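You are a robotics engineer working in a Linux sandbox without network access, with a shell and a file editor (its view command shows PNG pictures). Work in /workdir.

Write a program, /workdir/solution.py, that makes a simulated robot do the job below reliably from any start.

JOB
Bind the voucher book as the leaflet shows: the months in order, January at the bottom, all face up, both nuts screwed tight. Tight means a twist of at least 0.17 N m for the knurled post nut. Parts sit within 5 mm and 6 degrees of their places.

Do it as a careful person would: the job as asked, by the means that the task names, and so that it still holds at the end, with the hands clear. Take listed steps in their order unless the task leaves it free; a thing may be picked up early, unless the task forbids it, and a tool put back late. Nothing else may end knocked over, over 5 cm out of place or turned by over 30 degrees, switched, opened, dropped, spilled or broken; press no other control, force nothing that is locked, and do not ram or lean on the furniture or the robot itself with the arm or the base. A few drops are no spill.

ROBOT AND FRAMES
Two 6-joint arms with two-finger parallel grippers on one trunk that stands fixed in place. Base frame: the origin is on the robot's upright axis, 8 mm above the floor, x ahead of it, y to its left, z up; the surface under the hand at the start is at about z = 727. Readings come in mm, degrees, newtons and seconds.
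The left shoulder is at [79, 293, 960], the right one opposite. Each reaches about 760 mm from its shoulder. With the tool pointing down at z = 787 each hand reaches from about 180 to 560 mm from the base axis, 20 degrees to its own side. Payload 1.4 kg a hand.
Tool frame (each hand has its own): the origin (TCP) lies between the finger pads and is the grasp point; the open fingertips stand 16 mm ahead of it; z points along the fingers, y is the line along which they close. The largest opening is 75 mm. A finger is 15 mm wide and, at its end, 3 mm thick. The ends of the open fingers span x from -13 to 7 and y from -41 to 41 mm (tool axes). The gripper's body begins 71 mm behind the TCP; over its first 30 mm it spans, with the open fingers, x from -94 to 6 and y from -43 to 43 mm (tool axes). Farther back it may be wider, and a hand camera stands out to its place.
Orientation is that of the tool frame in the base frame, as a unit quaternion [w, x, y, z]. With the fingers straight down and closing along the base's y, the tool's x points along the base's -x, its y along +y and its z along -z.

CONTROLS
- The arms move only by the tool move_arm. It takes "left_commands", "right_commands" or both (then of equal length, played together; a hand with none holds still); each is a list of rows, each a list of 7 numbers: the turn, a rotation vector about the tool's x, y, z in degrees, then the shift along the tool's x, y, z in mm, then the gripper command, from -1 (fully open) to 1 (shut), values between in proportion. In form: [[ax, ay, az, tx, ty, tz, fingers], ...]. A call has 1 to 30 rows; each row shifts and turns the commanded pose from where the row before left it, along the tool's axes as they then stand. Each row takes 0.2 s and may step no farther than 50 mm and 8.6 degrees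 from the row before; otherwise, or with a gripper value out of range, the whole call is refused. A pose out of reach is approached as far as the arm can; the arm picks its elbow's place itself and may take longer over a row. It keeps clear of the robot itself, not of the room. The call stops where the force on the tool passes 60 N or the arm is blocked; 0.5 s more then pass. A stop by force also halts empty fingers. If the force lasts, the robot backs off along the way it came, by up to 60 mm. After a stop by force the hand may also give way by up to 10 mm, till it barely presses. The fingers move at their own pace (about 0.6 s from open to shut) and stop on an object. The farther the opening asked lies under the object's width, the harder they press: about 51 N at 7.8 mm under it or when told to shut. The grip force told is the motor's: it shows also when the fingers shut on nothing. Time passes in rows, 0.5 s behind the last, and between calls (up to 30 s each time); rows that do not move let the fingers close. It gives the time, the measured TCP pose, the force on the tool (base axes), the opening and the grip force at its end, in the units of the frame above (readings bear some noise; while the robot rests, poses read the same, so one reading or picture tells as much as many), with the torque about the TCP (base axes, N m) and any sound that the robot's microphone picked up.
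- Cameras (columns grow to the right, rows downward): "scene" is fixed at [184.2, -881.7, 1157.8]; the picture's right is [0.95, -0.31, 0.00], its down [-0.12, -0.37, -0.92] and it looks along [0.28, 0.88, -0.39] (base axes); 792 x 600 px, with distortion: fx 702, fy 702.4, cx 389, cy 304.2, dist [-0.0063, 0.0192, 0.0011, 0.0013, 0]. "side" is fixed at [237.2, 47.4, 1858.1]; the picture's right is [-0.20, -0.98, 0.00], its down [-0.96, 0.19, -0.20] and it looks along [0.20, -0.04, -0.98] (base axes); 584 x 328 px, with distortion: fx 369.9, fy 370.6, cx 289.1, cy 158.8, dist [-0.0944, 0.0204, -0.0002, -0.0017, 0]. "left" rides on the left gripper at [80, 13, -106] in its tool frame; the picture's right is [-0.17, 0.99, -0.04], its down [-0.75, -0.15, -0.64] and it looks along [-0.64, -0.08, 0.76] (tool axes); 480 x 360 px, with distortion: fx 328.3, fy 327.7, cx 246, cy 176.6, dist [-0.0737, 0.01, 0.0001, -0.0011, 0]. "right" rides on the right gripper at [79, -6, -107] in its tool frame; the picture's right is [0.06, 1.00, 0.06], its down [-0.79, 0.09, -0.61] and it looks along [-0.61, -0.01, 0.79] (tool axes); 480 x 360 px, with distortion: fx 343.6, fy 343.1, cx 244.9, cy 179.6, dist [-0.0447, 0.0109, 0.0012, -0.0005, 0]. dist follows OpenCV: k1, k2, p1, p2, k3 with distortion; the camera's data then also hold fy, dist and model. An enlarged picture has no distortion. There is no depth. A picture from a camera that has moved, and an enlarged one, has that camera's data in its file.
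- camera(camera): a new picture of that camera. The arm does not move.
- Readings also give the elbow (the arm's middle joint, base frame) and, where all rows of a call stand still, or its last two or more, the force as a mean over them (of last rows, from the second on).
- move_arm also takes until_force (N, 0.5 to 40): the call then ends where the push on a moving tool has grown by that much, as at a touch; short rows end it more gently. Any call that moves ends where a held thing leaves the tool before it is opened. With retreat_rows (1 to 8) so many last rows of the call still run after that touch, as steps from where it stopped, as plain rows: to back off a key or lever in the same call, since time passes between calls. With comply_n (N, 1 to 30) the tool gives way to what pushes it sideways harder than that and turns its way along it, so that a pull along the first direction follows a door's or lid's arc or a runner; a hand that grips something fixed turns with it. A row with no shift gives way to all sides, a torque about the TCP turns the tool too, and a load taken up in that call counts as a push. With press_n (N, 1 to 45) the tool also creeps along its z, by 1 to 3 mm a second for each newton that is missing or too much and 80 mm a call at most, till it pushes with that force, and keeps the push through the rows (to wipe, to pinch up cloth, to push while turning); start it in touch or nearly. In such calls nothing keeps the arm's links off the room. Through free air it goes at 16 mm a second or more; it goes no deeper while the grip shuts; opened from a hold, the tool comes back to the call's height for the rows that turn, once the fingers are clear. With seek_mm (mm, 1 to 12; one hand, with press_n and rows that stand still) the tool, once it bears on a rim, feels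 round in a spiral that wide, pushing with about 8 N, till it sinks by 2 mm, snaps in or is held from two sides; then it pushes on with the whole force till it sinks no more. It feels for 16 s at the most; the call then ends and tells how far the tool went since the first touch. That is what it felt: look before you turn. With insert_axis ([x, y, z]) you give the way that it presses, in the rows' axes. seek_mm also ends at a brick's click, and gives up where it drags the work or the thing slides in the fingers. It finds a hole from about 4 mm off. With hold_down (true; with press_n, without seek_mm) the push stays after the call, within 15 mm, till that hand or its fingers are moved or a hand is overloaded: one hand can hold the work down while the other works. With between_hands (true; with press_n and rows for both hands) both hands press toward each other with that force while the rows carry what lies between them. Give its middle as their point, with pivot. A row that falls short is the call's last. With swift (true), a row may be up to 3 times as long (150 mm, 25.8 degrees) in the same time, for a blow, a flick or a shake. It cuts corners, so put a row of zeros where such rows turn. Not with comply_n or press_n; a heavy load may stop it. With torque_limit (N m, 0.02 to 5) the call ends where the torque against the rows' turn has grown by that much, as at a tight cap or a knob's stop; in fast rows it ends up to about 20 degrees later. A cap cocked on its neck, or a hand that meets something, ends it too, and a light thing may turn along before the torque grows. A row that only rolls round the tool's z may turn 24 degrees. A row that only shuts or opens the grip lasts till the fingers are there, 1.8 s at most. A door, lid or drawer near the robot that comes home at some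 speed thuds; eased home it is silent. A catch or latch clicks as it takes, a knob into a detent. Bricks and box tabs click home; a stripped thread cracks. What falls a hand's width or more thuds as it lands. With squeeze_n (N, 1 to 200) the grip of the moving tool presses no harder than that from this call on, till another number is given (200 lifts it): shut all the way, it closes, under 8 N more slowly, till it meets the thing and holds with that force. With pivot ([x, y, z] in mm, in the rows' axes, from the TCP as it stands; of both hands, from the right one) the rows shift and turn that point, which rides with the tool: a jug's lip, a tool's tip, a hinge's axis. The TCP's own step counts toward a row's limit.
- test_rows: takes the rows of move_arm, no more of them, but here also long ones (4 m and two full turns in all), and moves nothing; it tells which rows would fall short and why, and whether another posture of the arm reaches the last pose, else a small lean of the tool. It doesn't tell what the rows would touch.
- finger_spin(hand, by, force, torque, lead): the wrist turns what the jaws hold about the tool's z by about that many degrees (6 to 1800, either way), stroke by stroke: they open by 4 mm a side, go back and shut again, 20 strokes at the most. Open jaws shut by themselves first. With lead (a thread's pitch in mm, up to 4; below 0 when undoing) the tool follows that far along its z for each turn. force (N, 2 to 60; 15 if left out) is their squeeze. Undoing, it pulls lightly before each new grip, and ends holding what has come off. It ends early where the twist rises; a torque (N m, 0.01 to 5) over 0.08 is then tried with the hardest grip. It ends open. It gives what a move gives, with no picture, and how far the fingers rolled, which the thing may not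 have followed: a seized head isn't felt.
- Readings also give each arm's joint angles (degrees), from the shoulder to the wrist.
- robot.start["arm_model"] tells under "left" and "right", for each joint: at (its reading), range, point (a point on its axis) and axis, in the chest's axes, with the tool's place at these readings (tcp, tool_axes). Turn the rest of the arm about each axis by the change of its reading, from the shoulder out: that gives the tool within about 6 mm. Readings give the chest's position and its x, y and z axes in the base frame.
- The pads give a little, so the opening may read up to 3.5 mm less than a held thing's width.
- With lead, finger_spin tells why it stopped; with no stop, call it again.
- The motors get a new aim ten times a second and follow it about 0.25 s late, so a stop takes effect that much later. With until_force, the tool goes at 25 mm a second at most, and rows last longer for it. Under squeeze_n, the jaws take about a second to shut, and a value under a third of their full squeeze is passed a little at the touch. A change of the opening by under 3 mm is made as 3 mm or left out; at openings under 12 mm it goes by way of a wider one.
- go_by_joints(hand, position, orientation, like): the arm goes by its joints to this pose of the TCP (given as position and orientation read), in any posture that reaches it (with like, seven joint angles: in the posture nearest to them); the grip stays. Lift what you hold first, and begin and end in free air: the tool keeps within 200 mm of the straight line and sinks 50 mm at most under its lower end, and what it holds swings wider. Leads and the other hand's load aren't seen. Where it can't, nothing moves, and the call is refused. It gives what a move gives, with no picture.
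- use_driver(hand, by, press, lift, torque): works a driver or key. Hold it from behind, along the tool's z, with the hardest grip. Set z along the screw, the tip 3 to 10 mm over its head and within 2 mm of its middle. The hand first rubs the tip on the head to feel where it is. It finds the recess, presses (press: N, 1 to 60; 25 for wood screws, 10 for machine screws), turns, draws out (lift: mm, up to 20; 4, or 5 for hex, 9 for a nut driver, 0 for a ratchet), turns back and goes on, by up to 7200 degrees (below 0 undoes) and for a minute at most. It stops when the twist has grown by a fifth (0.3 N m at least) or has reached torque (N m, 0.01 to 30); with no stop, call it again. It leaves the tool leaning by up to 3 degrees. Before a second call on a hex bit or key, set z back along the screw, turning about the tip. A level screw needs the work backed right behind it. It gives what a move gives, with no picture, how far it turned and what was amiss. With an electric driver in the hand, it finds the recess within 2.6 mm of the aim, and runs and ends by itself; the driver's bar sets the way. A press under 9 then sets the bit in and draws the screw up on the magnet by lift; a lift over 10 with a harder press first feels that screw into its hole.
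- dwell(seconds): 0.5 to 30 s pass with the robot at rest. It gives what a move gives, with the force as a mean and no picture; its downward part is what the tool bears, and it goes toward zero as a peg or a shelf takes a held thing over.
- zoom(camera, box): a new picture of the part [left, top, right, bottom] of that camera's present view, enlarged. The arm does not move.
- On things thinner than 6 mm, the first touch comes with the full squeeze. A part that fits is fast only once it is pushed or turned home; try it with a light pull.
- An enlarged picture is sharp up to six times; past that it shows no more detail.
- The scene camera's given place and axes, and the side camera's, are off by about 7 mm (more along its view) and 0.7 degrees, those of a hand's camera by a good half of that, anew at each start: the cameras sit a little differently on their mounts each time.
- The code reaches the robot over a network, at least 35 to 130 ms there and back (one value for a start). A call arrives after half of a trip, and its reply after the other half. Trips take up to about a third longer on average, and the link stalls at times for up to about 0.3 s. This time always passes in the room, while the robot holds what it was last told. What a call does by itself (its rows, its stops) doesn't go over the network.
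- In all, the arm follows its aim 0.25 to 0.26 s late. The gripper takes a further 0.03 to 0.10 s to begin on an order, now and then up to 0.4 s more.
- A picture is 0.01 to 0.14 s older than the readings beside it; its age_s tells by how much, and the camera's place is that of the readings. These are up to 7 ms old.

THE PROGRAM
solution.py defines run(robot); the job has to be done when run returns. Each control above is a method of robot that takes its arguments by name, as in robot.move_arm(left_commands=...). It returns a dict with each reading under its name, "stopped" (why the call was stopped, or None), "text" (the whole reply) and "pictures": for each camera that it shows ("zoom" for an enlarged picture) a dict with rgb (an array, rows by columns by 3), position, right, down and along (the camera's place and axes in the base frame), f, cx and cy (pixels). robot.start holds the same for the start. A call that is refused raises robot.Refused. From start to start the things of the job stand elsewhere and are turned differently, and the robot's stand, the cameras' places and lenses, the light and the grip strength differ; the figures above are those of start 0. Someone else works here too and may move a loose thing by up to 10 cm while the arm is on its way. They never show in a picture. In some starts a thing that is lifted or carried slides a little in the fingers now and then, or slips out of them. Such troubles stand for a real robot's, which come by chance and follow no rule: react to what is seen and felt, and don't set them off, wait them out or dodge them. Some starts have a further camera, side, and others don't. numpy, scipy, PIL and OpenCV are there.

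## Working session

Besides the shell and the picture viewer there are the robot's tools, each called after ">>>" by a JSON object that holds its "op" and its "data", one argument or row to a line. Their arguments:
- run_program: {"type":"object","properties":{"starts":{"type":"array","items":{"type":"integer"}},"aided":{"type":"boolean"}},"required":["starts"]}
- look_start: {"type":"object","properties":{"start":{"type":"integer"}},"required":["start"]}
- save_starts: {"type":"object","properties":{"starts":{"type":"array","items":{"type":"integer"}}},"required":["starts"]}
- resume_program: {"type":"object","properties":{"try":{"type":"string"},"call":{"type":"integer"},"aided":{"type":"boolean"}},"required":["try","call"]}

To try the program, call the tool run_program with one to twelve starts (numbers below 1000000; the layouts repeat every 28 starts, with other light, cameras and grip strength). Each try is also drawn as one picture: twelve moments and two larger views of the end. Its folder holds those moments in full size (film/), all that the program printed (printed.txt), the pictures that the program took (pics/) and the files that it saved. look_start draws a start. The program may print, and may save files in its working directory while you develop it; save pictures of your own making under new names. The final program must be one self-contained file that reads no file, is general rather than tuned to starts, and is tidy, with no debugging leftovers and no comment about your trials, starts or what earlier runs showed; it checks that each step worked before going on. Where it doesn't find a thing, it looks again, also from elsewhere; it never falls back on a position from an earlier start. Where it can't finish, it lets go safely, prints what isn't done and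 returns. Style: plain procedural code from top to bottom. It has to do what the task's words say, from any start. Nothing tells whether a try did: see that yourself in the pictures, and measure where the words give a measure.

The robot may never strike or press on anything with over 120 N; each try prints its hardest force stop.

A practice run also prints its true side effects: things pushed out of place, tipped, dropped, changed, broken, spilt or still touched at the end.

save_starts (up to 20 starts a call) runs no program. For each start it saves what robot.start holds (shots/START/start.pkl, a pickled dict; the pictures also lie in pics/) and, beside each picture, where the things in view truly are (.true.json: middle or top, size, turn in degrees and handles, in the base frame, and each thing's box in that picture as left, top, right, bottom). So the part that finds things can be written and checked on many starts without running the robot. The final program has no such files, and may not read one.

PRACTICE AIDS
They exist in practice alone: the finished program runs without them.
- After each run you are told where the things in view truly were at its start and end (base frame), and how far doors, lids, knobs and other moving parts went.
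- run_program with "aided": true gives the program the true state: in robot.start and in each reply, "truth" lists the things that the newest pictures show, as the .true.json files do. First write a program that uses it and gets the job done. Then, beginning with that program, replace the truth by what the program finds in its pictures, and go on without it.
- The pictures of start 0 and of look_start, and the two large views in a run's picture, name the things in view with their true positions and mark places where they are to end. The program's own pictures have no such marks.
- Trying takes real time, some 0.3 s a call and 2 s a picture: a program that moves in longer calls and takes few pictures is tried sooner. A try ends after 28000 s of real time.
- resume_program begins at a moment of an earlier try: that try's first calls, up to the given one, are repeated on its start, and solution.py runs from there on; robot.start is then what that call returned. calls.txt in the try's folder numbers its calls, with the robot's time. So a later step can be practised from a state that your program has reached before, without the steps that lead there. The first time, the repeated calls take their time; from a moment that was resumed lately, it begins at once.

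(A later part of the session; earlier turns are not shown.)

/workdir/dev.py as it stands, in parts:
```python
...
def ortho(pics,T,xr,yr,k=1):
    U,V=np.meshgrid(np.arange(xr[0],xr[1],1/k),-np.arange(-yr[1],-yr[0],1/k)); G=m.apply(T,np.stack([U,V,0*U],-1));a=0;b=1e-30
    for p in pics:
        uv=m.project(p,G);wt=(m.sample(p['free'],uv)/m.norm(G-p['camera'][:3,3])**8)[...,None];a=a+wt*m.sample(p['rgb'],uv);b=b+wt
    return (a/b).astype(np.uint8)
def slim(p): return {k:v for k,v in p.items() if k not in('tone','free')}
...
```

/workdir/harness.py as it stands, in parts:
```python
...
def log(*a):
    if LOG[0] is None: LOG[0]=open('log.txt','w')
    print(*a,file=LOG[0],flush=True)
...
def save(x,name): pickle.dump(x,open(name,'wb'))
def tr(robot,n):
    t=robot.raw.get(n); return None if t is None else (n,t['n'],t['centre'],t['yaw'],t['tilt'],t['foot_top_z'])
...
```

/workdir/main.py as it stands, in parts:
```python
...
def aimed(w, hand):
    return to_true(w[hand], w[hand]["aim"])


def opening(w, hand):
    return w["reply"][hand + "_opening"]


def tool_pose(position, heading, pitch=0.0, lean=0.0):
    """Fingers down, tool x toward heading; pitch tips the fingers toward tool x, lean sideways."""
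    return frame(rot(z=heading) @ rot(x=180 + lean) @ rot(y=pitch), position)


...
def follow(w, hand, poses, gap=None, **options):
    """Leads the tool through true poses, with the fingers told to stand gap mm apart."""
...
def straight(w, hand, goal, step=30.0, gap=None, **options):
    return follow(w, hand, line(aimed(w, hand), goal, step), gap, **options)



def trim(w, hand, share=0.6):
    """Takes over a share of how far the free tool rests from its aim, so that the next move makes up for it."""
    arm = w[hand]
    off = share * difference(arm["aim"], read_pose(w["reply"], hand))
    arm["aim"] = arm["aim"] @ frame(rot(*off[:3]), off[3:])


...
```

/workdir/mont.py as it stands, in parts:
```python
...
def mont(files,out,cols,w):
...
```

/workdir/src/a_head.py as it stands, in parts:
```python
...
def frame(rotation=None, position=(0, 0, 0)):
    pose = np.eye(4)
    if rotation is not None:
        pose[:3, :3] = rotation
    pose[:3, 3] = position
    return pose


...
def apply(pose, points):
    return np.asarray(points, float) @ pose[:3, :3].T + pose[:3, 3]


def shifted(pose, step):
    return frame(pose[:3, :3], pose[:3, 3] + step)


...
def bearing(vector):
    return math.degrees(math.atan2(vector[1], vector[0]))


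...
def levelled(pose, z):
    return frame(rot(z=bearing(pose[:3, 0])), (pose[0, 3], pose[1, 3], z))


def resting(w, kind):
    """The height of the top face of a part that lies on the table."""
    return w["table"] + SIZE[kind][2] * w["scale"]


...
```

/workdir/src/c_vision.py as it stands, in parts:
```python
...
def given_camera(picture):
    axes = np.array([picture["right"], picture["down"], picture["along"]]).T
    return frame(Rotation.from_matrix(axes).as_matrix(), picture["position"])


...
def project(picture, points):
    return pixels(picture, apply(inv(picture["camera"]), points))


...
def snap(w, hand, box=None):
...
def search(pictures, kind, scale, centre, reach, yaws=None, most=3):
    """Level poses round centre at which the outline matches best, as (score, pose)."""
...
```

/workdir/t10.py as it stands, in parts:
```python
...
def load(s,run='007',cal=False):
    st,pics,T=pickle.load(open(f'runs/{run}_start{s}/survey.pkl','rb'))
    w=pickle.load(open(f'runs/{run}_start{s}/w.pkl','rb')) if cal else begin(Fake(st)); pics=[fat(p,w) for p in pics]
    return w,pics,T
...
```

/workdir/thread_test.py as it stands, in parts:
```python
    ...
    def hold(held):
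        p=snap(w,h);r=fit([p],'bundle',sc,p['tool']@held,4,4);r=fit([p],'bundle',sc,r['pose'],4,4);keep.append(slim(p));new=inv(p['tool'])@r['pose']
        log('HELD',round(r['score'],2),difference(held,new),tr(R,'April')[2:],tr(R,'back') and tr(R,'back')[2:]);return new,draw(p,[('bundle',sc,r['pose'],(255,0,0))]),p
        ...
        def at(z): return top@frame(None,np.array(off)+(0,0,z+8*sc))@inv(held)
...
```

```bash
cd /workdir; cat dev.py harness.py L t10.py lift_test.py thread_test.py solution.py
```

```text
import pickle,glob,json,time,sys,os,re
import numpy as np, cv2
np.set_printoptions(precision=2,suppress=True,linewidth=200)
def source(): return ''.join(open(f).read() for f in sorted(glob.glob('/workdir/src/*.py'))).rstrip()+'\n'
import types
m=types.ModuleType('m'); open('/workdir/main.py','w').write(source()); exec(compile(source(),'/workdir/main.py','exec'),m.__dict__); sys.modules['m']=m; m.log=print
from mont import mont
def things(L):
    T={}
    for t in L:
        n=t['name'].split()[0].capitalize() if 'bundle' in t['name'] else t['name'].split()[-1]
        b='bundle' in t['name']
        c=np.array([*t['centre'][:2],t['foot_top_z'][1] if n!='back' else t['foot_top_z'][0]+6])-b*m.rot(z=t['yaw'])@[6,0,0]
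        T[n]=m.frame(m.rot(z=t['yaw']),c)
        if n=='back': T['scale']=(t['size'][0]+t['size'][2])/279; T['table']=t['foot_top_z'][0]
    return T
def truth(s): return things([t for f in glob.glob(f'/workdir/shots/{s}/pics/*.true.json') for t in json.load(open(f))['things']])
def draw(p,items=(),k=1):
    im=cv2.resize(p['rgb'],None,fx=k,fy=k,interpolation=cv2.INTER_CUBIC)
    for kind,scale,T,col in items:
        P=m.outline(kind)[0]*scale if isinstance(kind,str) else np.array(kind,float)*scale
        for u in m.project(p,m.apply(T,P)): cv2.circle(im,tuple(((np.clip((u+.5)*k-.5,-99,9999))*16).round().astype(int).tolist()),12,col,-1,cv2.LINE_AA,4)
    return im
def ortho(pics,T,xr,yr,k=1):
    U,V=np.meshgrid(np.arange(xr[0],xr[1],1/k),-np.arange(-yr[1],-yr[0],1/k)); G=m.apply(T,np.stack([U,V,0*U],-1));a=0;b=1e-30
    for p in pics:
        uv=m.project(p,G);wt=(m.sample(p['free'],uv)/m.norm(G-p['camera'][:3,3])**8)[...,None];a=a+wt*m.sample(p['rgb'],uv);b=b+wt
    return (a/b).astype(np.uint8)
def slim(p): return {k:v for k,v in p.items() if k not in('tone','free')}
def fat(p,w=None):
    p['tone']=np.log(p['rgb'].astype(np.float32)+40)*1.15
    if w: m.register(w,p)
    return p
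class Fake:
    def __init__(s,st): s.start=st
"""Development wrapper: logs every call, keeps truth, writes checkpoints."""
from dev import *
import traceback
LOG=[None]
def log(*a):
    if LOG[0] is None: LOG[0]=open('log.txt','w')
    print(*a,file=LOG[0],flush=True)
class Logged:
    def __init__(s,robot,n=0):
        LOG[0]=None
        s.r=robot; s.start=robot.start; s.Refused=robot.Refused; s.n=n; s.T={}; s.raw={}; s.note(robot.start)
    def note(s,rep):
        if rep.get('truth'):
            s.T.update(things(rep['truth']))
            s.raw.update({(t['name'].split()[0].capitalize() if 'bundle' in t['name'] else t['name'].split()[-1]):dict(t,n=s.n) for t in rep['truth']})
    def __getattr__(s,name):
        def call(**k):
            rep=getattr(s.r,name)(**k); s.n+=1; s.note(rep)
            if name in('camera','zoom'): log(f'  #{s.n} {name} {k}'); return rep
            hs=[h for h in m.HANDS if h+'_commands' in k or k.get('hand')==h] or m.HANDS
            o={a:b for a,b in k.items() if 'commands' not in a}
            for h in hs:
                if h+'_position' in rep:
                    log(f"  #{s.n} t={rep['clock']:.1f} {name} {h[0]} n={len(k.get(h+'_commands',[]))} {o or ''} p={rep[h+'_position']} F={rep.get(h+'_mean force',rep[h+'_wrist_force'])} M={rep[h+'_moment']} gap={rep[h+'_opening']} grip={rep[h+'_finger_force']} {rep['stopped'] or ''}",{a:b for a,b in rep.items() if not a.startswith(('left_','right_','chest','left joints','right joints','stopped')) and a not in('stopped','text','clock','pictures','truth')} or '')
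            if name!='move_arm': log('     ',[l for l in rep['text'].split('\n') if not l.startswith(('left_','right_','chest','clock'))])
            return rep
        return call
def save(x,name): pickle.dump(x,open(name,'wb'))
def tr(robot,n):
    t=robot.raw.get(n); return None if t is None else (n,t['n'],t['centre'],t['yaw'],t['tilt'],t['foot_top_z'])
m.log=log
def after_survey(robot,s):
    import t10
    w,pics,T=None,None,None
    st,pics,T=pickle.load(open(f'/workdir/runs/007_start{s}/survey.pkl','rb'))
    w=pickle.load(open(f'/workdir/runs/007_start{s}/w.pkl','rb')); w0=m.begin(Fake(st))
    for h in m.HANDS: w[h]['aim']=m.to_read(w0[h],m.park_pose(w0,h))
    w['robot']=Logged(robot,72); w['reply']=robot.start
    return w,[fat(p,w) for p in pics],T
#!/bin/bash
d=$(ls -d /workdir/runs/* | tail -1); [ -n "$1" ] && d=$(ls -d /workdir/runs/$1 | tail -1)
sed 's/  */ /g; s/move_arm //; s/M=\[[^]]*\]//' $d/log.txt | grep -v -E "camera|zoom" | cut -c1-${W:-220}
from dev import *
from m import *
def load(s,run='007',cal=False):
    st,pics,T=pickle.load(open(f'runs/{run}_start{s}/survey.pkl','rb'))
    w=pickle.load(open(f'runs/{run}_start{s}/w.pkl','rb')) if cal else begin(Fake(st)); pics=[fat(p,w) for p in pics]
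    return w,pics,T
if __name__=='__main__':
  for s in map(int,sys.argv[1:]):
    w,pics,T=load(s); t=time.time(); print('start',s,T['table'],T['scale'])
    adjust(w,pics); print(time.time()-t)
    for h in HANDS: print(w[h]['offset'],w[h]['give'],rotvec(w[h]['flange']),w[h]['flange'][:3,3])
    del w['robot']; pickle.dump(w,open(f'runs/007_start{s}/w.pkl','wb'))
import sys; sys.path.insert(0,'/workdir')
from harness import *
from m import *
def run(robot):
    w=pickle.load(open('/workdir/runs/009_start0/ck123.pkl','rb'));h='left';a=w[h];R=w['robot']=Logged(robot,112);w['reply']=robot.start;sc=w['scale'];shots=[]
    a['aim']=read_pose(robot.start,h);a['gap']=70
    G=tool_pose((-25,0,8.4),0,25);B=levelled(aimed(w,h)@inv(G),resting(w,'bundle'))
    for f,deep,step in ((6,2,30),(6,2,30),(6,4,30),(6,2,12),(3,2,30),(9,2,30),(9,4,30),(6,2,45),(6,4,45),(3,4,45),(6,0,30),(6,2,30)):
        straight(w,h,shifted(B@G,60*UP),gap=70);trim(w,h);p=snap(w,h)
        B=search([p],'bundle',sc,B[:3,3],50,np.arange(-40,41,3)+bearing(B[:3,0]))[0][1];r=fit([p],'bundle',sc,B,1,3);B=r['pose']
        if r['score']<.8: break
        P=B@G;straight(w,h,shifted(P,12*UP));trim(w,h);straight(w,h,shifted(P,-deep*UP),6);F=w['reply']['left_wrist_force'];dz=(here(w,h)-P)[2,3]
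        follow(w,h,[aimed(w,h)]*3,0,squeeze_n=f);g=w['reply']['left_finger_force']
        ok=straight(w,h,shifted(P,150*UP),step);p=snap(w,h);r=fit([p],'bundle',sc,p['tool']@inv(G),3,3);shots.append(p['rgb'])
        log('TRY',f,deep,step,F,round(dz,1),g,ok,opening(w,h),round(r['score'],2),difference(p['tool']@inv(G)@frame(None,(-25,0,0)),r['pose']@frame(None,(-25,0,0))))
        if opening(w,h)>50: straight(w,h,P,20);follow(w,h,[P]*2,70)
    mont(shots,'/workdir/v/a.jpg',4,300)
import sys; sys.path.insert(0,'/workdir')
from harness import *
from m import *
def run(robot):
    w=pickle.load(open('/workdir/runs/009_start0/ck123.pkl','rb'));h='left';a=w[h];R=w['robot']=Logged(robot,112);w['reply']=robot.start;sc=w['scale'];shots=[];keep=[]
    D=pickle.load(open('/workdir/runs/011_start0/ck159.pkl','rb'))['D']
    a['aim']=read_pose(robot.start,h);a['gap']=70
    def go(P,gap=None): follow(w,h,swing(a,aimed(w,h),P),gap);trim(w,h)
    def hold(held):
        p=snap(w,h);r=fit([p],'bundle',sc,p['tool']@held,4,4);r=fit([p],'bundle',sc,r['pose'],4,4);keep.append(slim(p));new=inv(p['tool'])@r['pose']
        log('HELD',round(r['score'],2),difference(held,new),tr(R,'April')[2:],tr(R,'back') and tr(R,'back')[2:]);return new,draw(p,[('bundle',sc,r['pose'],(255,0,0))]),p
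    G=tool_pose((-25,0,8.4),0,25);P=shifted(aimed(w,h),-1*UP)
    follow(w,h,[P]*3,0,squeeze_n=6)
    straight(w,h,shifted(P,160*UP));held,_,_=hold(inv(G))
    D=levelled(D,resting(w,'back')+1);top=D@frame(None,(0,0,118*sc));holes=np.array([(-40,18,-8),(40,18,-8)])*sc
    for off in ((0,0,0),(0,1.8,0),(1.8,0,0),(0,-3.5,0)):
        V=top@inv(frame(rot(z=17),(-73,15,-18))@frame(None,(40,-18,0)))
        go(shifted(V@inv(held),8*UP));go(V@inv(held));held,im,p=hold(held);shots.append(im);tips=[]
        for g in apply(top,np.array([(-40,18,0),(40,18,0)])*sc):
            u,v=project(p,g);u=np.clip(u,60,420);v=np.clip(v,45,315);q=snap(w,h,(u-60,v-45,u+60,v+45));keep.append(slim(q));t,s=find_tip(q,g,sc);tips.append(t);log('TIP',t-g,round(s,2))
            if off==(0,0,0): shots.append(draw(q,[([t],1,np.eye(4),(255,0,0))]))
        log('SEP',norm(tips[1]-tips[0])/sc)
        top=frame(rot(z=bearing(tips[1]-tips[0])),np.mean(tips,0))@frame(None,(0,-18*sc,0))
        def at(z): return top@frame(None,np.array(off)+(0,0,z+8*sc))@inv(held)
        def err(): e=apply(inv(top)@here(w,h)@held,holes)-holes*(1,1,0);log('ERR',e.ravel());return e
        go(at(8));err();go(at(4));err()
        for z in (1.5,-3,-9):
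            go(at(z));err()
            if z<0: new,im,_=hold(held);shots.append(im)
        straight(w,h,at(14),6);trim(w,h);held,_,_=hold(new)
    mont(shots,'/workdir/v/a.jpg',5,380);save(keep,'keep.pkl')
import sys; sys.path.insert(0,'/workdir')
from harness import *
from m import *
def run(robot):
    w=pickle.load(open('/workdir/runs/009_start0/ck123.pkl','rb'));h='left';a=w[h];R=w['robot']=Logged(robot,112);w['reply']=robot.start;sc=w['scale'];shots=[]
    a['aim']=read_pose(robot.start,h);a['gap']=70
    G=tool_pose((-25,0,8.4),0,25);B=levelled(aimed(w,h)@inv(G),resting(w,'bundle'))
    for f,deep,step in ((6,2,30),(6,2,30),(6,4,30),(6,2,12),(3,2,30),(9,2,30),(9,4,30),(6,2,45),(6,4,45),(3,4,45),(6,0,30),(6,2,30)):
        straight(w,h,shifted(B@G,60*UP),gap=70);trim(w,h);p=snap(w,h)
        B=search([p],'bundle',sc,B[:3,3],50,np.arange(-40,41,3)+bearing(B[:3,0]))[0][1];r=fit([p],'bundle',sc,B,1,3);B=r['pose']
        if r['score']<.8: break
        P=B@G;straight(w,h,shifted(P,12*UP));trim(w,h);straight(w,h,shifted(P,-deep*UP),6);F=w['reply']['left_wrist_force'];dz=(here(w,h)-P)[2,3]
        follow(w,h,[aimed(w,h)]*3,0,squeeze_n=f);g=w['reply']['left_finger_force']
        ok=straight(w,h,shifted(P,150*UP),step);p=snap(w,h);r=fit([p],'bundle',sc,p['tool']@inv(G),3,3);shots.append(p['rgb'])
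        log('TRY',f,deep,step,F,round(dz,1),g,ok,opening(w,h),round(r['score'],2),difference(p['tool']@inv(G)@frame(None,(-25,0,0)),r['pose']@frame(None,(-25,0,0))))
        if opening(w,h)>50: straight(w,h,P,20);follow(w,h,[P]*2,70)
    mont(shots,'/workdir/v/a.jpg',4,300)
```

View /workdir/start0/pics/000_scene.png

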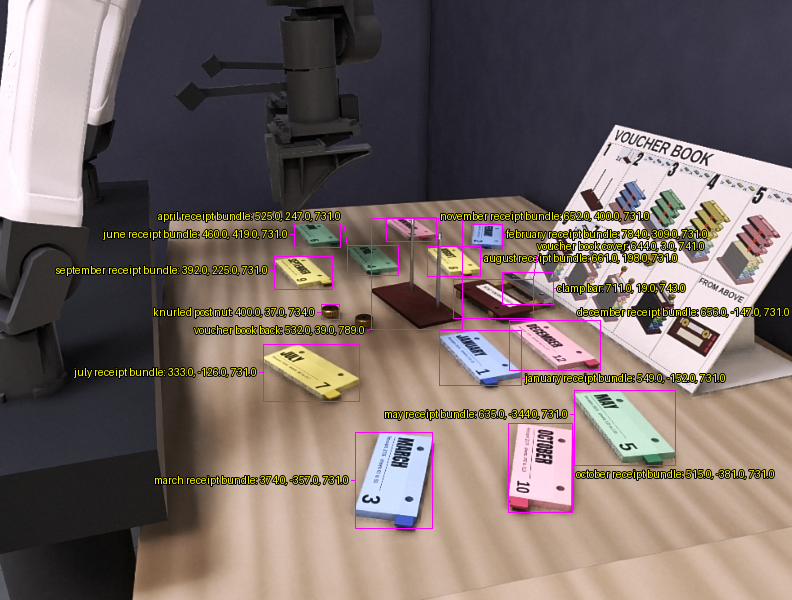

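```bash
cd /workdir; cat > t17.py <<'E'
from t10 import *
ims=[]
for s in (0,4):
    w,pics,T=load(s,cal=True)
    im=ortho(pics,frame(rot(z=-90),(520,0,w['table']+8)),(-640,640),(-340,340),1)
    ims.append(im)
cv2.imwrite('v/a.jpg',np.vstack(ims)[...,::-1])
E
python t17.py; cat runs/009_start0/calls.txt | tail -20
```

```text
104 150.0 s move_arm
105 151.7 s move_arm
106 151.8 s camera
107 153.1 s move_arm
108 158.0 s move_arm
109 159.7 s move_arm
110 159.8 s camera
111 160.9 s move_arm
112 162.4 s move_arm
113 164.4 s move_arm
114 166.9 s move_arm
115 167.0 s camera
116 169.9 s move_arm
117 170.1 s camera
118 171.2 s move_arm
119 171.3 s camera
120 172.5 s move_arm
121 172.6 s camera
122 173.7 s move_arm
123 173.9 s camera
```

View /workdir/v/a.jpg

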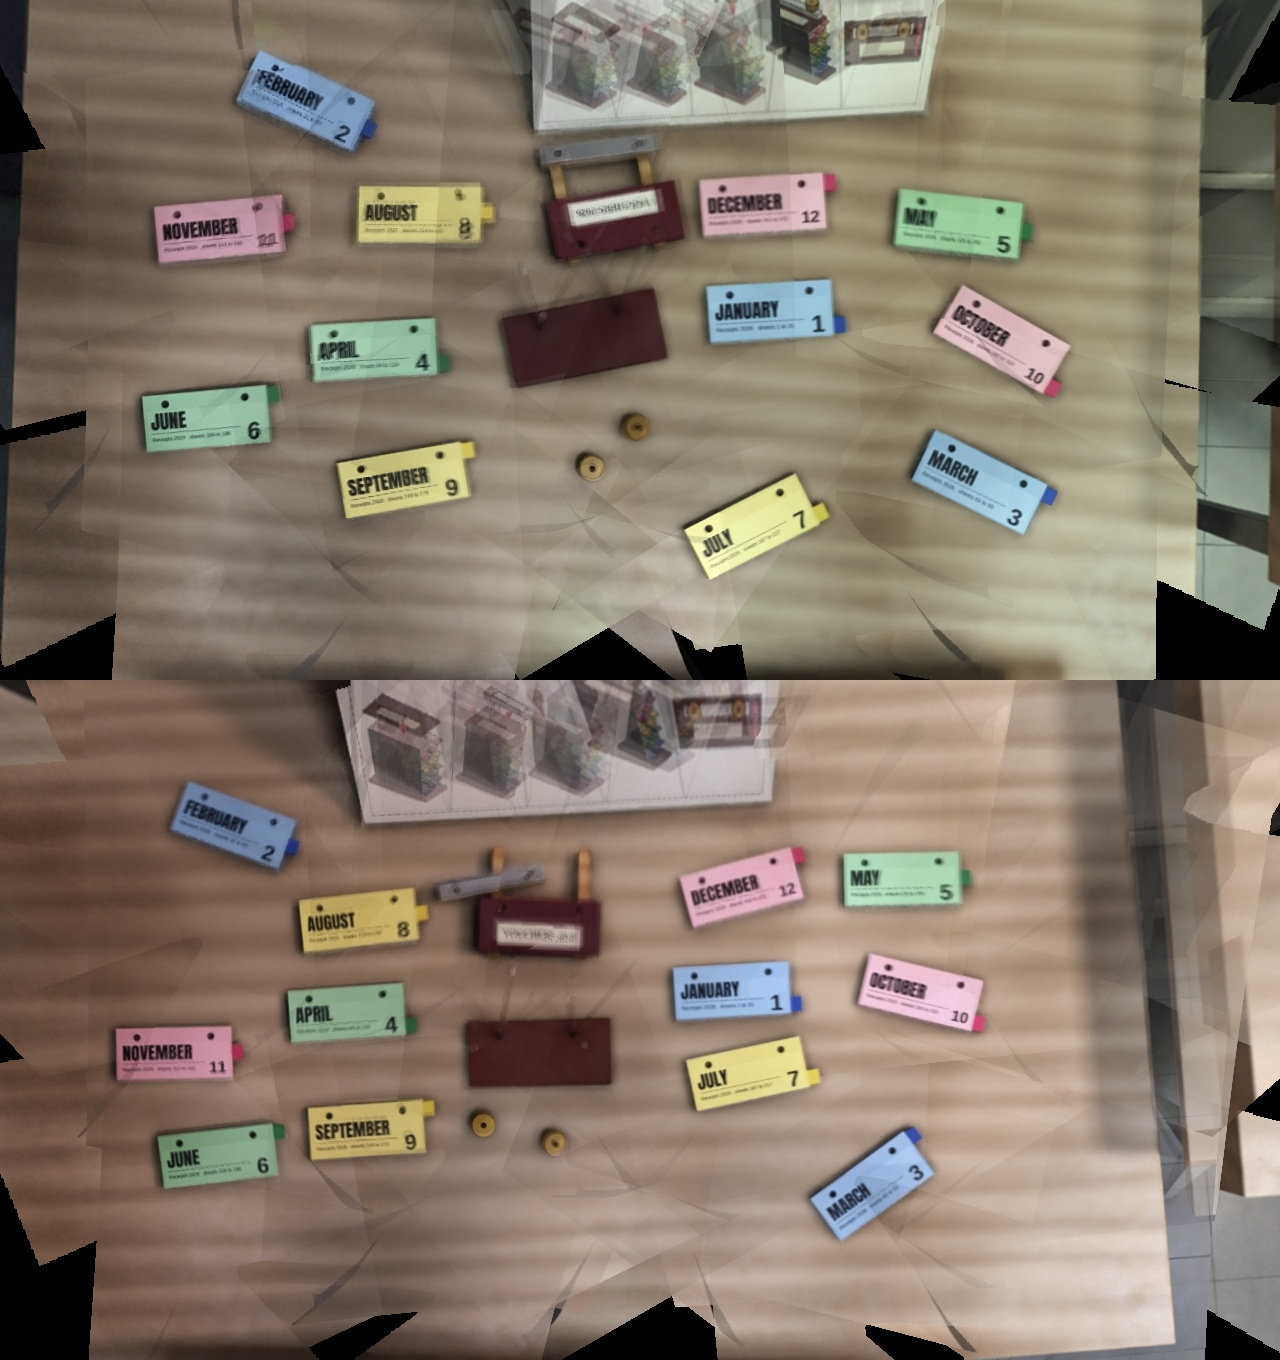

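```bash
cd /workdir; python - <<'E'
s=open('thread_test.py').read()
old=s[s.index("    G=tool_pose((-25,0,8.4),0,25);P="):s.index("    D=levelled")]
new='''    G=tool_pose((-25,0,8.4),0,25);B=levelled(aimed(w,h)@inv(G),resting(w,'bundle'))
    for attempt in range(3):
        straight(w,h,shifted(B@G,60*UP),gap=70);trim(w,h);p=snap(w,h)
        B=search([p],'bundle',sc,B[:3,3],50,np.arange(-40,41,3)+bearing(B[:3,0]))[0][1];r=fit([p],'bundle',sc,B,1,3);B=r['pose']
        P=B@G;straight(w,h,shifted(P,12*UP));trim(w,h);straight(w,h,shifted(P,-3*UP),6)
        follow(w,h,[aimed(w,h)]*3,0,squeeze_n=7)
        straight(w,h,shifted(P,160*UP));follow(w,h,[aimed(w,h)]*25)
        if opening(w,h)>50: break
    held,_,_=hold(inv(G))
'''
s=s.replace(old,new)
open('thread_test.py','w').write(s)
E
cp thread_test.py solution.py
```

```text
(no output)
```

>>> {"op": "resume_program", "data": {
  "try": "009_start0",
  "call": 112,
  "aided": true
}}

```text
start 0: the program ran to its end; ended at 216 s after 64 calls; force stops 0; side effects: book april is still touched; picture: runs/016_start0/film.png
truly, at the start (base frame, mm): voucher book back middle [532.0, 39.0, 789.0], turned -81.0 degrees; january receipt bundle middle [549.0, -152.0, 731.0], turned -89.0 degrees; february receipt bundle middle [784.0, 309.0, 731.0], turned -117.0 degrees; march receipt bundle middle [374.0, -357.0, 731.0], turned -118.0 degrees; april receipt bundle middle [525.0, 247.0, 731.0], turned -89.0 degrees; may receipt bundle middle [635.0, -344.0, 731.0], turned -99.0 degrees; june receipt bundle middle [460.0, 419.0, 731.0], turned -87.0 degrees; july receipt bundle middle [333.0, -126.0, 731.0], turned -65.0 degrees; august receipt bundle middle [661.0, 198.0, 731.0], turned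 -92.0 degrees; september receipt bundle middle [392.0, 225.0, 731.0], turned -82.0 degrees; october receipt bundle middle [515.0, -381.0, 731.0], turned -122.0 degrees; november receipt bundle middle [652.0, 400.0, 731.0], turned -86.0 degrees; december receipt bundle middle [656.0, -147.0, 731.0], turned -88.0 degrees; voucher book cover middle [644.0, 3.0, 741.0], turned 98.0 degrees; clamp bar middle [711.0, 19.0, 743.0], turned -85.0 degrees; knurled post nut middle [400.0, 37.0, 734.0], turned -120.0 degrees
truly, at the end (base frame, mm): voucher book back middle [305.0, 120.0, 789.0], turned -119.0 degrees; january receipt bundle middle [549.0, -152.0, 731.0], turned -89.0 degrees; february receipt bundle middle [777.0, 309.0, 731.0], turned -116.0 degrees; march receipt bundle middle [374.0, -357.0, 731.0], turned -118.0 degrees; april receipt bundle middle [303.0, 121.0, 866.0], turned -119.0 degrees; may receipt bundle middle [635.0, -344.0, 731.0], turned -99.0 degrees; june receipt bundle middle [460.0, 419.0, 731.0], turned -87.0 degrees; july receipt bundle middle [333.0, -126.0, 731.0], turned -65.0 degrees; august receipt bundle middle [661.0, 198.0, 731.0], turned -92.0 degrees; september receipt bundle middle [392.0, 225.0, 731.0], turned -82.0 degrees; october receipt bundle middle [515.0, -381.0, 731.0], turned -122.0 degrees; november receipt bundle middle [636.0, 403.0, 731.0], turned -119.0 degrees; december receipt bundle middle [656.0, -147.0, 731.0], turned -88.0 degrees; voucher book cover middle [644.0, 3.0, 741.0], turned 98.0 degrees; clamp bar middle [711.0, 19.0, 743.0], turned -85.0 degrees; knurled post nut middle [400.0, 37.0, 734.0], turned -120.0 degrees
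```

```bash
cd /workdir; ./L | head -90
```

```text
 #113 t=163.7 l n=3 p=[526.1, 274.8, 802.9] F=[0.4, 0.2, -1.6]  gap=70.0 grip=0.1 
 #115 t=165.0 l n=2 p=[525.1, 277.6, 761.5] F=[-1.2, -1.4, 1.7]  gap=70.0 grip=0.1 
 #116 t=166.3 l n=3 p=[523.8, 278.3, 746.0] F=[-1.8, -0.2, 3.8]  gap=70.0 grip=0.1 
 #117 t=168.4 l n=3 {'squeeze_n': 7} p=[521.5, 277.3, 745.7] F=[-1.09, -0.25, 2.79]  gap=56.1 grip=6.1 
 #118 t=170.2 l n=6 p=[520.7, 277.5, 903.9] F=[1.8, -0.1, -1.0]  gap=56.1 grip=6.6 
 #119 t=175.9 l n=25 p=[520.8, 277.3, 903.8] F=[1.48, 0.51, -1.08]  gap=56.1 grip=6.4 
HELD 0.99 [ 0.92 2.43 0.54 -0.54 0.26 -2.85] ([522.0, 248.0, 883.0], -88.0, 5, [875.0, 892.0]) ([305.0, 120.0, 789.0], -119.0, 0, [727.0, 851.0])
 #121 t=178.8 l n=10 p=[287.9, 119.1, 883.8] F=[3.1, -0.4, -1.5]  gap=56.1 grip=5.9 
 #122 t=179.6 l n=1 p=[289.2, 118.8, 878.9] F=[-1.3, -0.4, 0.7]  gap=55.8 grip=5.9 
HELD 0.96 [-0.4 0.61 -0.92 0.8 0.05 -0.33] ([272.0, 106.0, 862.0], -136.0, 3, [855.0, 869.0]) ([305.0, 120.0, 789.0], -119.0, 0, [727.0, 851.0])
TIP [3.52 2.88 0. ] 0.66
TIP [3.2 1.92 0. ] 0.64
SEP 81.00435477011914
 #126 t=181.5 l n=3 p=[314.9, 140.7, 877.1] F=[3.3, -0.5, -0.8]  gap=55.8 grip=6.2 
ERR [ 1.31 -0.24 6.01 1.3 -1.73 5.54]
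 #127 t=182.3 l n=1 p=[314.6, 141.2, 874.6] F=[-1.8, 0.0, 0.5]  gap=55.8 grip=6.4 
ERR [ 0.92 -0.82 3.5 0.92 -1.16 3.35]
 #128 t=183.2 l n=1 p=[315.3, 141.5, 873.1] F=[-2.4, -0.5, 0.6]  gap=55.8 grip=5.6 
ERR [ 0.38 -0.44 1.94 0.38 -0.52 2.11]
 #129 t=184.1 l n=1 p=[317.2, 142.4, 868.8] F=[-0.6, -0.7, -0.7]  gap=55.8 grip=6.2 
ERR [-1.34 0.72 -2.3 -1.34 0.96 -2.21]
HELD 0.97 [ 0.07 0.27 0.32 0.12 -0.26 0.33] ([308.0, 120.0, 852.0], -119.0, 2, [847.0, 858.0]) ([305.0, 120.0, 789.0], -119.0, 0, [727.0, 851.0])
 #131 t=185.1 l n=1 p=[316.3, 142.0, 862.1] F=[-1.6, 0.5, 0.5]  gap=55.8 grip=6.2 
ERR [-0.47 0.1 -8.89 -0.47 -0. -8.79]
HELD 0.95 [ 0.14 -0.06 0.22 0.06 -0.24 0.27] ([307.0, 120.0, 846.0], -119.0, 2, [840.0, 851.0]) ([305.0, 120.0, 789.0], -119.0, 0, [727.0, 851.0])
 #133 t=186.8 l n=4 p=[314.9, 141.0, 882.5] F=[1.1, 0.5, -1.5]  gap=55.8 grip=5.4 
HELD 0.98 [ 0. -0.3 -0.12 -0.17 0.02 -0.1 ] ([307.0, 120.0, 865.0], -118.0, 2, [859.0, 871.0]) ([305.0, 120.0, 789.0], -119.0, 0, [727.0, 851.0])
 #135 t=188.2 l n=3 p=[293.5, 121.3, 888.8] F=[-2.8, 0.2, -0.1]  gap=55.8 grip=5.6 
 #136 t=189.1 l n=1 p=[294.0, 121.5, 882.2] F=[0.6, 0.7, 2.1]  gap=55.8 grip=5.4 
HELD 0.96 [-0.21 0.42 -0.06 0.16 0.22 -0.12] ([278.0, 109.0, 866.0], -135.0, 3, [860.0, 872.0]) ([305.0, 120.0, 789.0], -119.0, 0, [727.0, 851.0])
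TIP [-0.16 0. 0. ] 0.38
TIP [-0.64 -0.8 0. ] 0.54
SEP 80.9345270717875
 #140 t=190.9 l n=3 p=[315.9, 141.2, 877.2] F=[2.6, 1.3, -0.4]  gap=55.8 grip=5.2 
ERR [-0.17 0.32 6.05 -0.18 -0.31 5.77]
 #141 t=191.7 l n=1 p=[317.1, 140.8, 875.8] F=[0.2, -0.6, 0.6]  gap=55.8 grip=5.7 
ERR [-0.46 1.66 4.74 -0.46 1.12 4.27]
 #142 t=192.6 l n=1 p=[316.3, 140.0, 873.3] F=[-0.9, 0.8, 0.7]  gap=55.8 grip=6.0 
ERR [0.72 1.35 2.2 0.72 0.98 2.26]
 #143 t=193.4 l n=1 p=[317.5, 140.2, 867.7] F=[-0.8, -0.1, 0.9]  gap=55.8 grip=5.8 
ERR [-0.05 2.17 -3.38 -0.05 2.25 -3.23]
HELD 0.96 [-0.75 1.45 0.46 0.35 -0.23 1.64] ([308.0, 118.0, 853.0], -119.0, 1, [847.0, 858.0]) ([305.0, 120.0, 789.0], -119.0, 0, [727.0, 851.0])
 #145 t=194.5 l n=1 p=[317.4, 141.0, 863.4] F=[-0.4, 0.6, 0.8]  gap=55.8 grip=5.4 
ERR [-0.61 1.59 -7.69 -0.61 1.85 -7.24]
HELD 0.95 [-1.23 1.1 0.51 0.42 -0.21 2.01] ([308.0, 119.0, 849.0], -119.0, 1, [844.0, 854.0]) ([305.0, 120.0, 789.0], -119.0, 0, [727.0, 851.0])
 #147 t=196.2 l n=4 p=[317.6, 141.0, 883.7] F=[-0.2, -0.7, -1.4]  gap=55.8 grip=6.1 
HELD 0.97 [ 0.25 0.2 0.01 0.02 -0.01 -0.17] ([308.0, 119.0, 868.0], -119.0, 1, [863.0, 873.0]) ([305.0, 120.0, 789.0], -119.0, 0, [727.0, 851.0])
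 #149 t=197.6 l n=3 p=[295.4, 120.5, 885.4] F=[-1.6, 0.2, -0.9]  gap=55.8 grip=5.9 
 #150 t=198.5 l n=1 p=[294.4, 120.9, 878.6] F=[-0.2, 0.2, 0.7]  gap=55.8 grip=6.0 
HELD 0.96 [ 0.4 -0.17 -0.19 -0.12 0.16 -0.22] ([277.0, 107.0, 865.0], -136.0, 2, [859.0, 871.0]) ([305.0, 120.0, 789.0], -119.0, 0, [727.0, 851.0])
TIP [0.8 1.12 0. ] 0.48
TIP [0.48 0.32 0. ] 0.5
SEP 80.86141444964446
 #154 t=200.6 l n=3 p=[312.1, 143.2, 876.4] F=[1.4, 0.2, -1.2]  gap=55.8 grip=5.8 
ERR [ 1.48 -4.07 7.66 1.47 -5.18 6.97]
 #155 t=201.4 l n=1 p=[314.8, 141.2, 874.0] F=[-1.6, 0.3, -0.1]  gap=55.8 grip=5.8 
ERR [ 1.78 -0.79 5.18 1.78 -0.83 4.9 ]
 #156 t=202.3 l n=1 p=[316.0, 140.9, 869.8] F=[-1.6, 0.2, 0.0]  gap=55.8 grip=6.0 
ERR [1.49 0.35 1.01 1.48 0.31 0.73]
 #157 t=203.2 l n=1 p=[316.3, 140.9, 865.7] F=[-2.8, 0.7, 1.1]  gap=55.8 grip=6.2 
ERR [ 1.35 0.41 -3.18 1.35 0.65 -3.2 ]
HELD 0.96 [-1.27 0. 0.43 0.25 -0.13 2.03] ([307.0, 119.0, 853.0], -119.0, 3, [846.0, 860.0]) ([305.0, 120.0, 789.0], -119.0, 0, [727.0, 851.0])
 #159 t=204.3 l n=1 p=[316.0, 140.4, 860.2] F=[1.0, 0.1, 1.0]  gap=55.8 grip=5.6 
ERR [ 1.94 0.36 -8.58 1.94 0.4 -8.75]
HELD 0.95 [-2.35 -3.36 0.55 -0.15 -0.06 4.27] ([307.0, 119.0, 852.0], -119.0, 8, [841.0, 863.0]) ([305.0, 120.0, 789.0], -119.0, 0, [727.0, 851.0])
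 #161 t=206.0 l n=4 p=[317.0, 140.7, 880.2] F=[0.8, 0.0, -2.6]  gap=55.8 grip=5.5 
HELD 0.96 [ 1.33 3.14 -0.04 0.22 -0. -2.76] ([308.0, 119.0, 867.0], -119.0, 3, [860.0, 873.0]) ([305.0, 120.0, 789.0], -119.0, 0, [727.0, 851.0])
 #163 t=207.5 l n=3 p=[295.4, 120.6, 885.9] F=[-3.5, 0.3, 0.1]  gap=55.8 grip=5.8 
 #164 t=208.4 l n=1 p=[294.0, 122.0, 878.2] F=[-0.6, 0.3, 0.5]  gap=55.8 grip=5.8 
HELD 0.94 [ 0.23 0.13 -0.39 -0.23 0.23 -0.91] ([277.0, 109.0, 865.0], -136.0, 3, [859.0, 871.0]) ([305.0, 120.0, 789.0], -119.0, 0, [727.0, 851.0])
TIP [-0.32 -0.16 0. ] 0.39
TIP [-0.96 -0.8 0. ] 0.53
SEP 80.86493374848881
 #168 t=210.2 l n=3 p=[312.1, 145.6, 873.9] F=[2.6, -0.3, -0.3]  gap=55.8 grip=5.6 
ERR [-1.08 -4.87 5.72 -1.09 -5.72 5.4 ]
 #169 t=211.1 l n=1 p=[312.6, 144.8, 871.9] F=[0.4, -0.1, -0.6]  gap=55.8 grip=5.6 
ERR [-0.79 -4.1 3.76 -0.8 -4.54 3.14]
 #170 t=211.9 l n=1 p=[313.2, 143.9, 870.2] F=[-2.4, 0.6, 0.7]  gap=55.8 grip=5.9 
ERR [-0.2 -3.17 1.93 -0.2 -3.21 2.15]
 #171 t=212.8 l n=1 p=[314.9, 143.6, 865.6] F=[-0.9, 0.0, 1.2]  gap=55.8 grip=6.1 
ERR [-0.78 -1.55 -2.58 -0.78 -1.47 -2.46]
HELD 0.96 [ 0.07 0.06 0.12 0.02 -0.18 0.07] ([306.0, 121.0, 852.0], -119.0, 3, [846.0, 858.0]) ([305.0, 120.0, 789.0], -119.0, 0, [727.0, 851.0])
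 #173 t=213.9 l n=1 p=[314.2, 142.2, 861.0] F=[0.9, -0.5, 1.5]  gap=55.8 grip=6.1 
ERR [ 0.6 -1.61 -7.16 0.59 -0.89 -7.13]
HELD 0.96 [ 0.51 -0.38 -0.12 -0.1 -0.31 0.3 ] ([306.0, 121.0, 847.0], -119.0, 3, [841.0, 853.0]) ([305.0, 120.0, 789.0], -119.0, 0, [727.0, 851.0])
 #175 t=215.6 l n=4 p=[311.6, 142.3, 880.2] F=[0.8, -0.8, -1.9]  gap=55.8 grip=6.0 
HELD 0.96 [-0.24 0.96 0.22 0.14 0.23 -0.52] ([303.0, 121.0, 866.0], -119.0, 2, [860.0, 871.0]) ([305.0, 120.0, 789.0], -119.0, 0, [727.0, 851.0])
```

View /workdir/v/a.jpg

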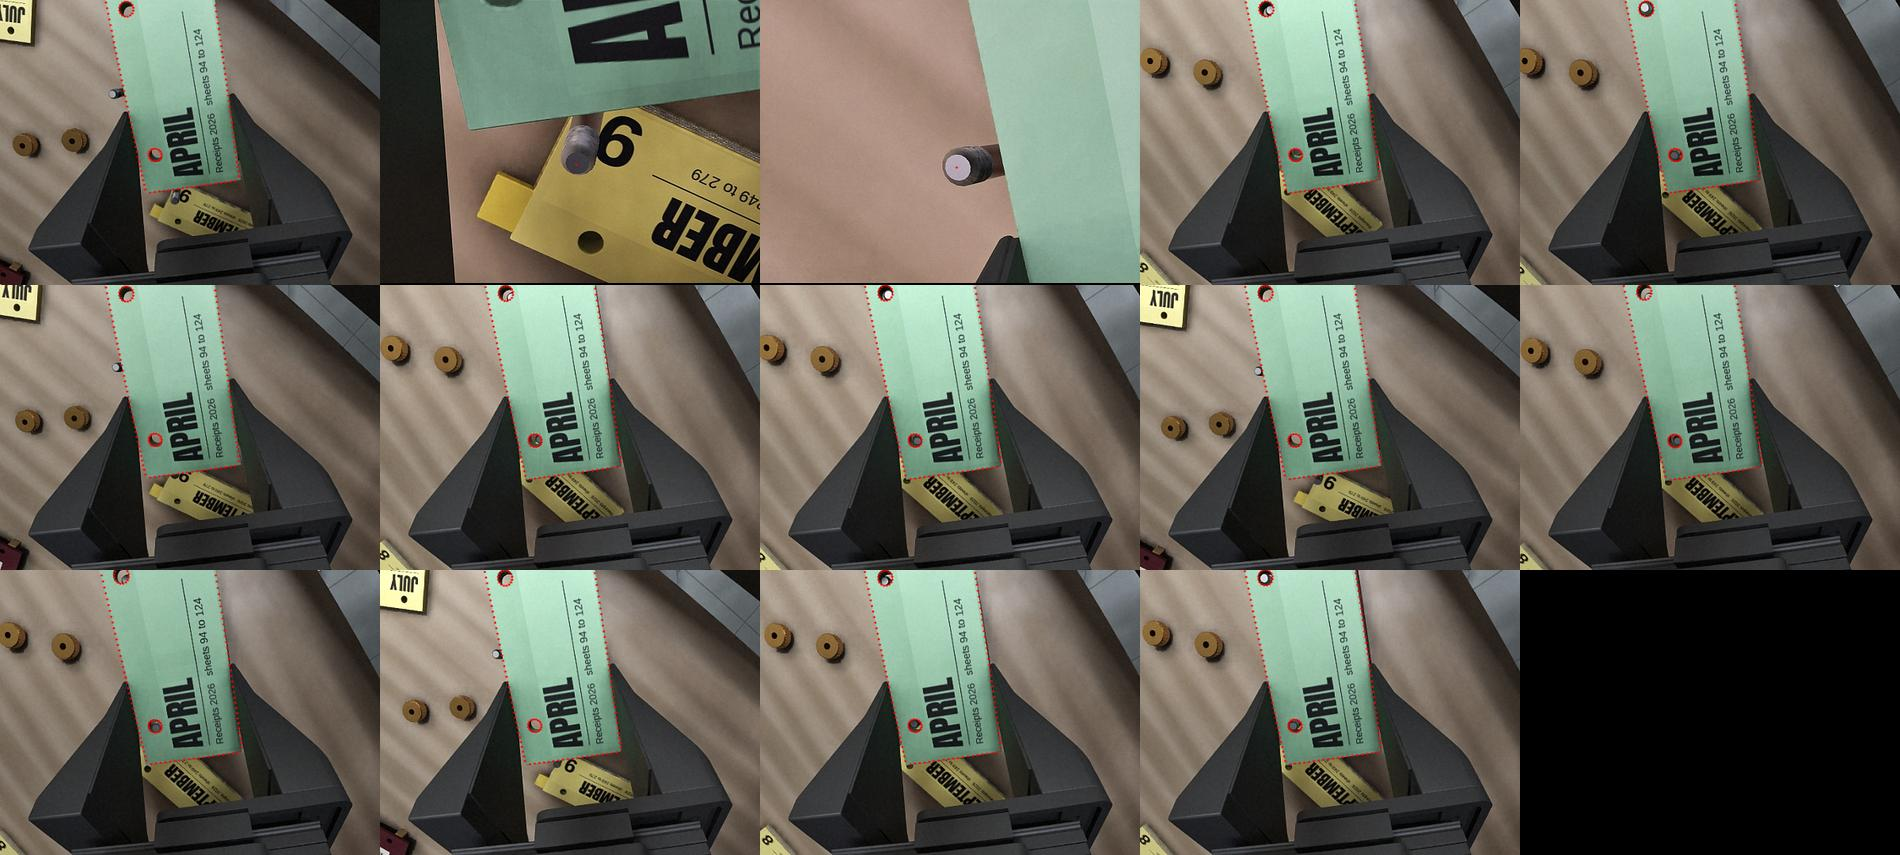

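```bash
cd /workdir; python - <<'E'
s=open('thread_test.py').read()
s=s.replace("((0,0,0),(0,1.8,0),(1.8,0,0),(0,-3.5,0))","((0,0,0),)")
old=s[s.index("        straight(w,h,at(14),6)"):]
new='''        def side(): 
            p=R.start['pictures']['scene'] if 'scene' in R.start['pictures'] else R.camera(camera='scene')['pictures']['scene'];p=dict(p);p['camera']=given_camera(p);u,v=project(p,D[:3,3]+70*UP)
            shots.append(R.zoom(camera='scene',box=[int(u-90),int(v-75),int(u+90),int(v+60)])['pictures']['zoom']['rgb'])
        side();follow(w,h,[aimed(w,h)]*3,72);side();shots.append(snap(w,h)['rgb']);log(tr(R,'April'),w['reply']['text'])
        follow(w,h,[aimed(w,h)]*20,72);side();shots.append(snap(w,h)['rgb']);log(tr(R,'April'))
    mont(shots,'/workdir/v/a.jpg',5,380);save(keep,'keep.pkl')
'''
s=s.replace(old,new).replace("if z<0: new,im,_=hold(held);shots.append(im)","""new,im,p=hold(held)
            for g in apply(p['tool']@new,holes*(1,1,0)):
                u,v=project(p,g);u=np.clip(u,40,440);v=np.clip(v,30,330);q=snap(w,h,(u-40,v-30,u+40,v+30));keep.append(slim(q));shots.append(q['rgb'])""").replace("if off==(0,0,0): shots","if 0: shots").replace("shots.append(im);tips","tips")
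open('solution.py','w').write(s)
E
```

```text
(no output)
```

>>> {"op": "resume_program", "data": {
  "try": "009_start0",
  "call": 112,
  "aided": true
}}

```text
start 0: the program ran to its end; ended at 194 s after 37 calls; force stops 0; side effects: the hand isn't clear of book back; picture: runs/017_start0/film.png
truly, at the start (base frame, mm): voucher book back middle [532.0, 39.0, 789.0], turned -81.0 degrees; january receipt bundle middle [549.0, -152.0, 731.0], turned -89.0 degrees; february receipt bundle middle [784.0, 309.0, 731.0], turned -117.0 degrees; march receipt bundle middle [374.0, -357.0, 731.0], turned -118.0 degrees; april receipt bundle middle [525.0, 247.0, 731.0], turned -89.0 degrees; may receipt bundle middle [635.0, -344.0, 731.0], turned -99.0 degrees; june receipt bundle middle [460.0, 419.0, 731.0], turned -87.0 degrees; july receipt bundle middle [333.0, -126.0, 731.0], turned -65.0 degrees; august receipt bundle middle [661.0, 198.0, 731.0], turned -92.0 degrees; september receipt bundle middle [392.0, 225.0, 731.0], turned -82.0 degrees; october receipt bundle middle [515.0, -381.0, 731.0], turned -122.0 degrees; november receipt bundle middle [652.0, 400.0, 731.0], turned -86.0 degrees; december receipt bundle middle [656.0, -147.0, 731.0], turned -88.0 degrees; voucher book cover middle [644.0, 3.0, 741.0], turned 98.0 degrees; clamp bar middle [711.0, 19.0, 743.0], turned -85.0 degrees; knurled post nut middle [400.0, 37.0, 734.0], turned -120.0 degrees
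truly, at the end (base frame, mm): voucher book back middle [305.0, 120.0, 789.0], turned -119.0 degrees; january receipt bundle middle [549.0, -152.0, 731.0], turned -89.0 degrees; february receipt bundle middle [777.0, 309.0, 731.0], turned -116.0 degrees; march receipt bundle middle [374.0, -357.0, 731.0], turned -118.0 degrees; april receipt bundle middle [308.0, 120.0, 738.0], turned -118.0 degrees; may receipt bundle middle [635.0, -344.0, 731.0], turned -99.0 degrees; june receipt bundle middle [460.0, 419.0, 731.0], turned -87.0 degrees; july receipt bundle middle [333.0, -126.0, 731.0], turned -65.0 degrees; august receipt bundle middle [661.0, 198.0, 731.0], turned -92.0 degrees; september receipt bundle middle [392.0, 225.0, 731.0], turned -82.0 degrees; october receipt bundle middle [515.0, -381.0, 731.0], turned -122.0 degrees; november receipt bundle middle [636.0, 403.0, 731.0], turned -119.0 degrees; december receipt bundle middle [656.0, -147.0, 731.0], turned -88.0 degrees; voucher book cover middle [644.0, 3.0, 741.0], turned 98.0 degrees; clamp bar middle [711.0, 19.0, 743.0], turned -85.0 degrees; knurled post nut middle [400.0, 37.0, 734.0], turned -120.0 degrees
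```

```bash
cd /workdir; ./L | tail -45
```

```text
HELD 0.98 [ 1.02 2.55 0.8 -0.42 0.36 -2.97] ([522.0, 248.0, 883.0], -87.0, 5, [875.0, 892.0]) ([305.0, 120.0, 789.0], -119.0, 0, [727.0, 851.0])
 #121 t=178.8 l n=10 p=[287.6, 118.6, 884.0] F=[3.6, 0.1, -0.6]  gap=55.8 grip=6.3 
 #122 t=179.6 l n=1 p=[288.9, 118.4, 878.4] F=[-1.4, 1.4, 0.5]  gap=55.8 grip=6.3 
HELD 0.97 [-0.12 0.06 -1.45 0.71 -0.1 -0.47] ([271.0, 106.0, 862.0], -137.0, 3, [855.0, 869.0]) ([305.0, 120.0, 789.0], -119.0, 0, [727.0, 851.0])
TIP [3.68 3.2 0. ] 0.69
TIP [3.52 2.24 0. ] 0.66
SEP 80.93141710101963
 #126 t=181.6 l n=3 p=[315.3, 141.8, 878.0] F=[3.2, -0.2, -0.7]  gap=55.8 grip=6.3 
ERR [ 0.32 -0.54 6.41 0.31 -1.21 5.96]
 #127 t=182.4 l n=1 p=[314.7, 141.3, 875.3] F=[0.8, 0.1, 0.0]  gap=55.8 grip=5.7 
ERR [ 0.93 -0.98 3.67 0.93 -1.23 3.23]
 #128 t=183.3 l n=1 p=[315.7, 142.5, 873.3] F=[-2.6, -0.4, 0.7]  gap=55.8 grip=5.7 
ERR [-0.58 -0.8 1.65 -0.58 -0.76 1.27]
HELD 0.98 [ 0.15 0.64 0.34 0.31 -0.22 0.23] ([306.0, 120.0, 856.0], -118.0, 3, [849.0, 862.0]) ([305.0, 120.0, 789.0], -119.0, 0, [727.0, 851.0])
 #132 t=184.7 l n=1 p=[317.5, 142.7, 868.4] F=[0.0, -1.6, 1.2]  gap=55.8 grip=5.7 
ERR [-1.5 0.7 -3.25 -1.5 1.37 -2.99]
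HELD 0.96 [-0.81 0.04 0.33 0.31 -0.21 0.68] ([308.0, 120.0, 852.0], -118.0, 2, [847.0, 858.0]) ([305.0, 120.0, 789.0], -119.0, 0, [727.0, 851.0])
 #136 t=186.1 l n=1 p=[316.7, 142.1, 862.9] F=[1.2, 0.3, 0.6]  gap=55.8 grip=6.4 
ERR [-0.44 0.42 -8.58 -0.44 0.5 -8.27]
HELD 0.98 [-0.9 -0.16 0.38 0.39 -0.21 1.12] ([308.0, 120.0, 847.0], -118.0, 1, [841.0, 852.0]) ([305.0, 120.0, 789.0], -119.0, 0, [727.0, 851.0])
 #142 t=188.4 l n=3 p=[316.4, 142.2, 862.6] F=[-0.8, -0.1, 0.69]  gap=71.9 grip=0.1 
('April', 145, [308.0, 120.0, 738.0], -118.0, 0, [734.0, 742.0]) clock: 188.4
left_position: [316.4, 142.2, 862.6]
left_orientation: [-0.197, -0.489, 0.836, -0.152]
left_wrist_force: [-1.2, -0.2, 0.5]
left_mean force: [-0.8, -0.1, 0.69]
left_moment: [0.07, 0.01, -0.01]
left_opening: 71.9
left_finger_force: 0.1
left_joint angles: [9.3, 20.8, 0.0, 118.4, 47.7, 61.9, 68.3]
left_elbow: [172.0, 282.2, 1207.0]
right_position: [281.4, -409.6, 965.5]
right_orientation: [0.003, 0.176, 0.984, 0.003]
right_wrist_force: [1.1, -0.4, 0.6]
right_mean force: [1.83, -1.06, 0.6]
right_moment: [-0.01, 0.03, -0.03]
right_opening: 74.9
right_finger_force: 0.2
right_joint angles: [-25.6, 3.9, 0.0, 103.8, 72.0, 89.6, -5.3]
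right_elbow: [93.8, -315.9, 1223.0]
left joints allow a turn about the tool's z of: [200.0, -40.0]
chest position: [-0.1, 0.1, 959.9]
chest axes: [[1.0, 0.0, 0.0], [0.0, 1.0, 0.0], [0.0, 0.0, 1.0]]
 #146 t=193.6 l n=20 p=[316.4, 142.2, 862.6] F=[-0.44, -0.13, 0.75]  gap=71.9 grip=0.0 
('April', 149, [308.0, 120.0, 738.0], -118.0, 0, [734.0, 742.0])
```

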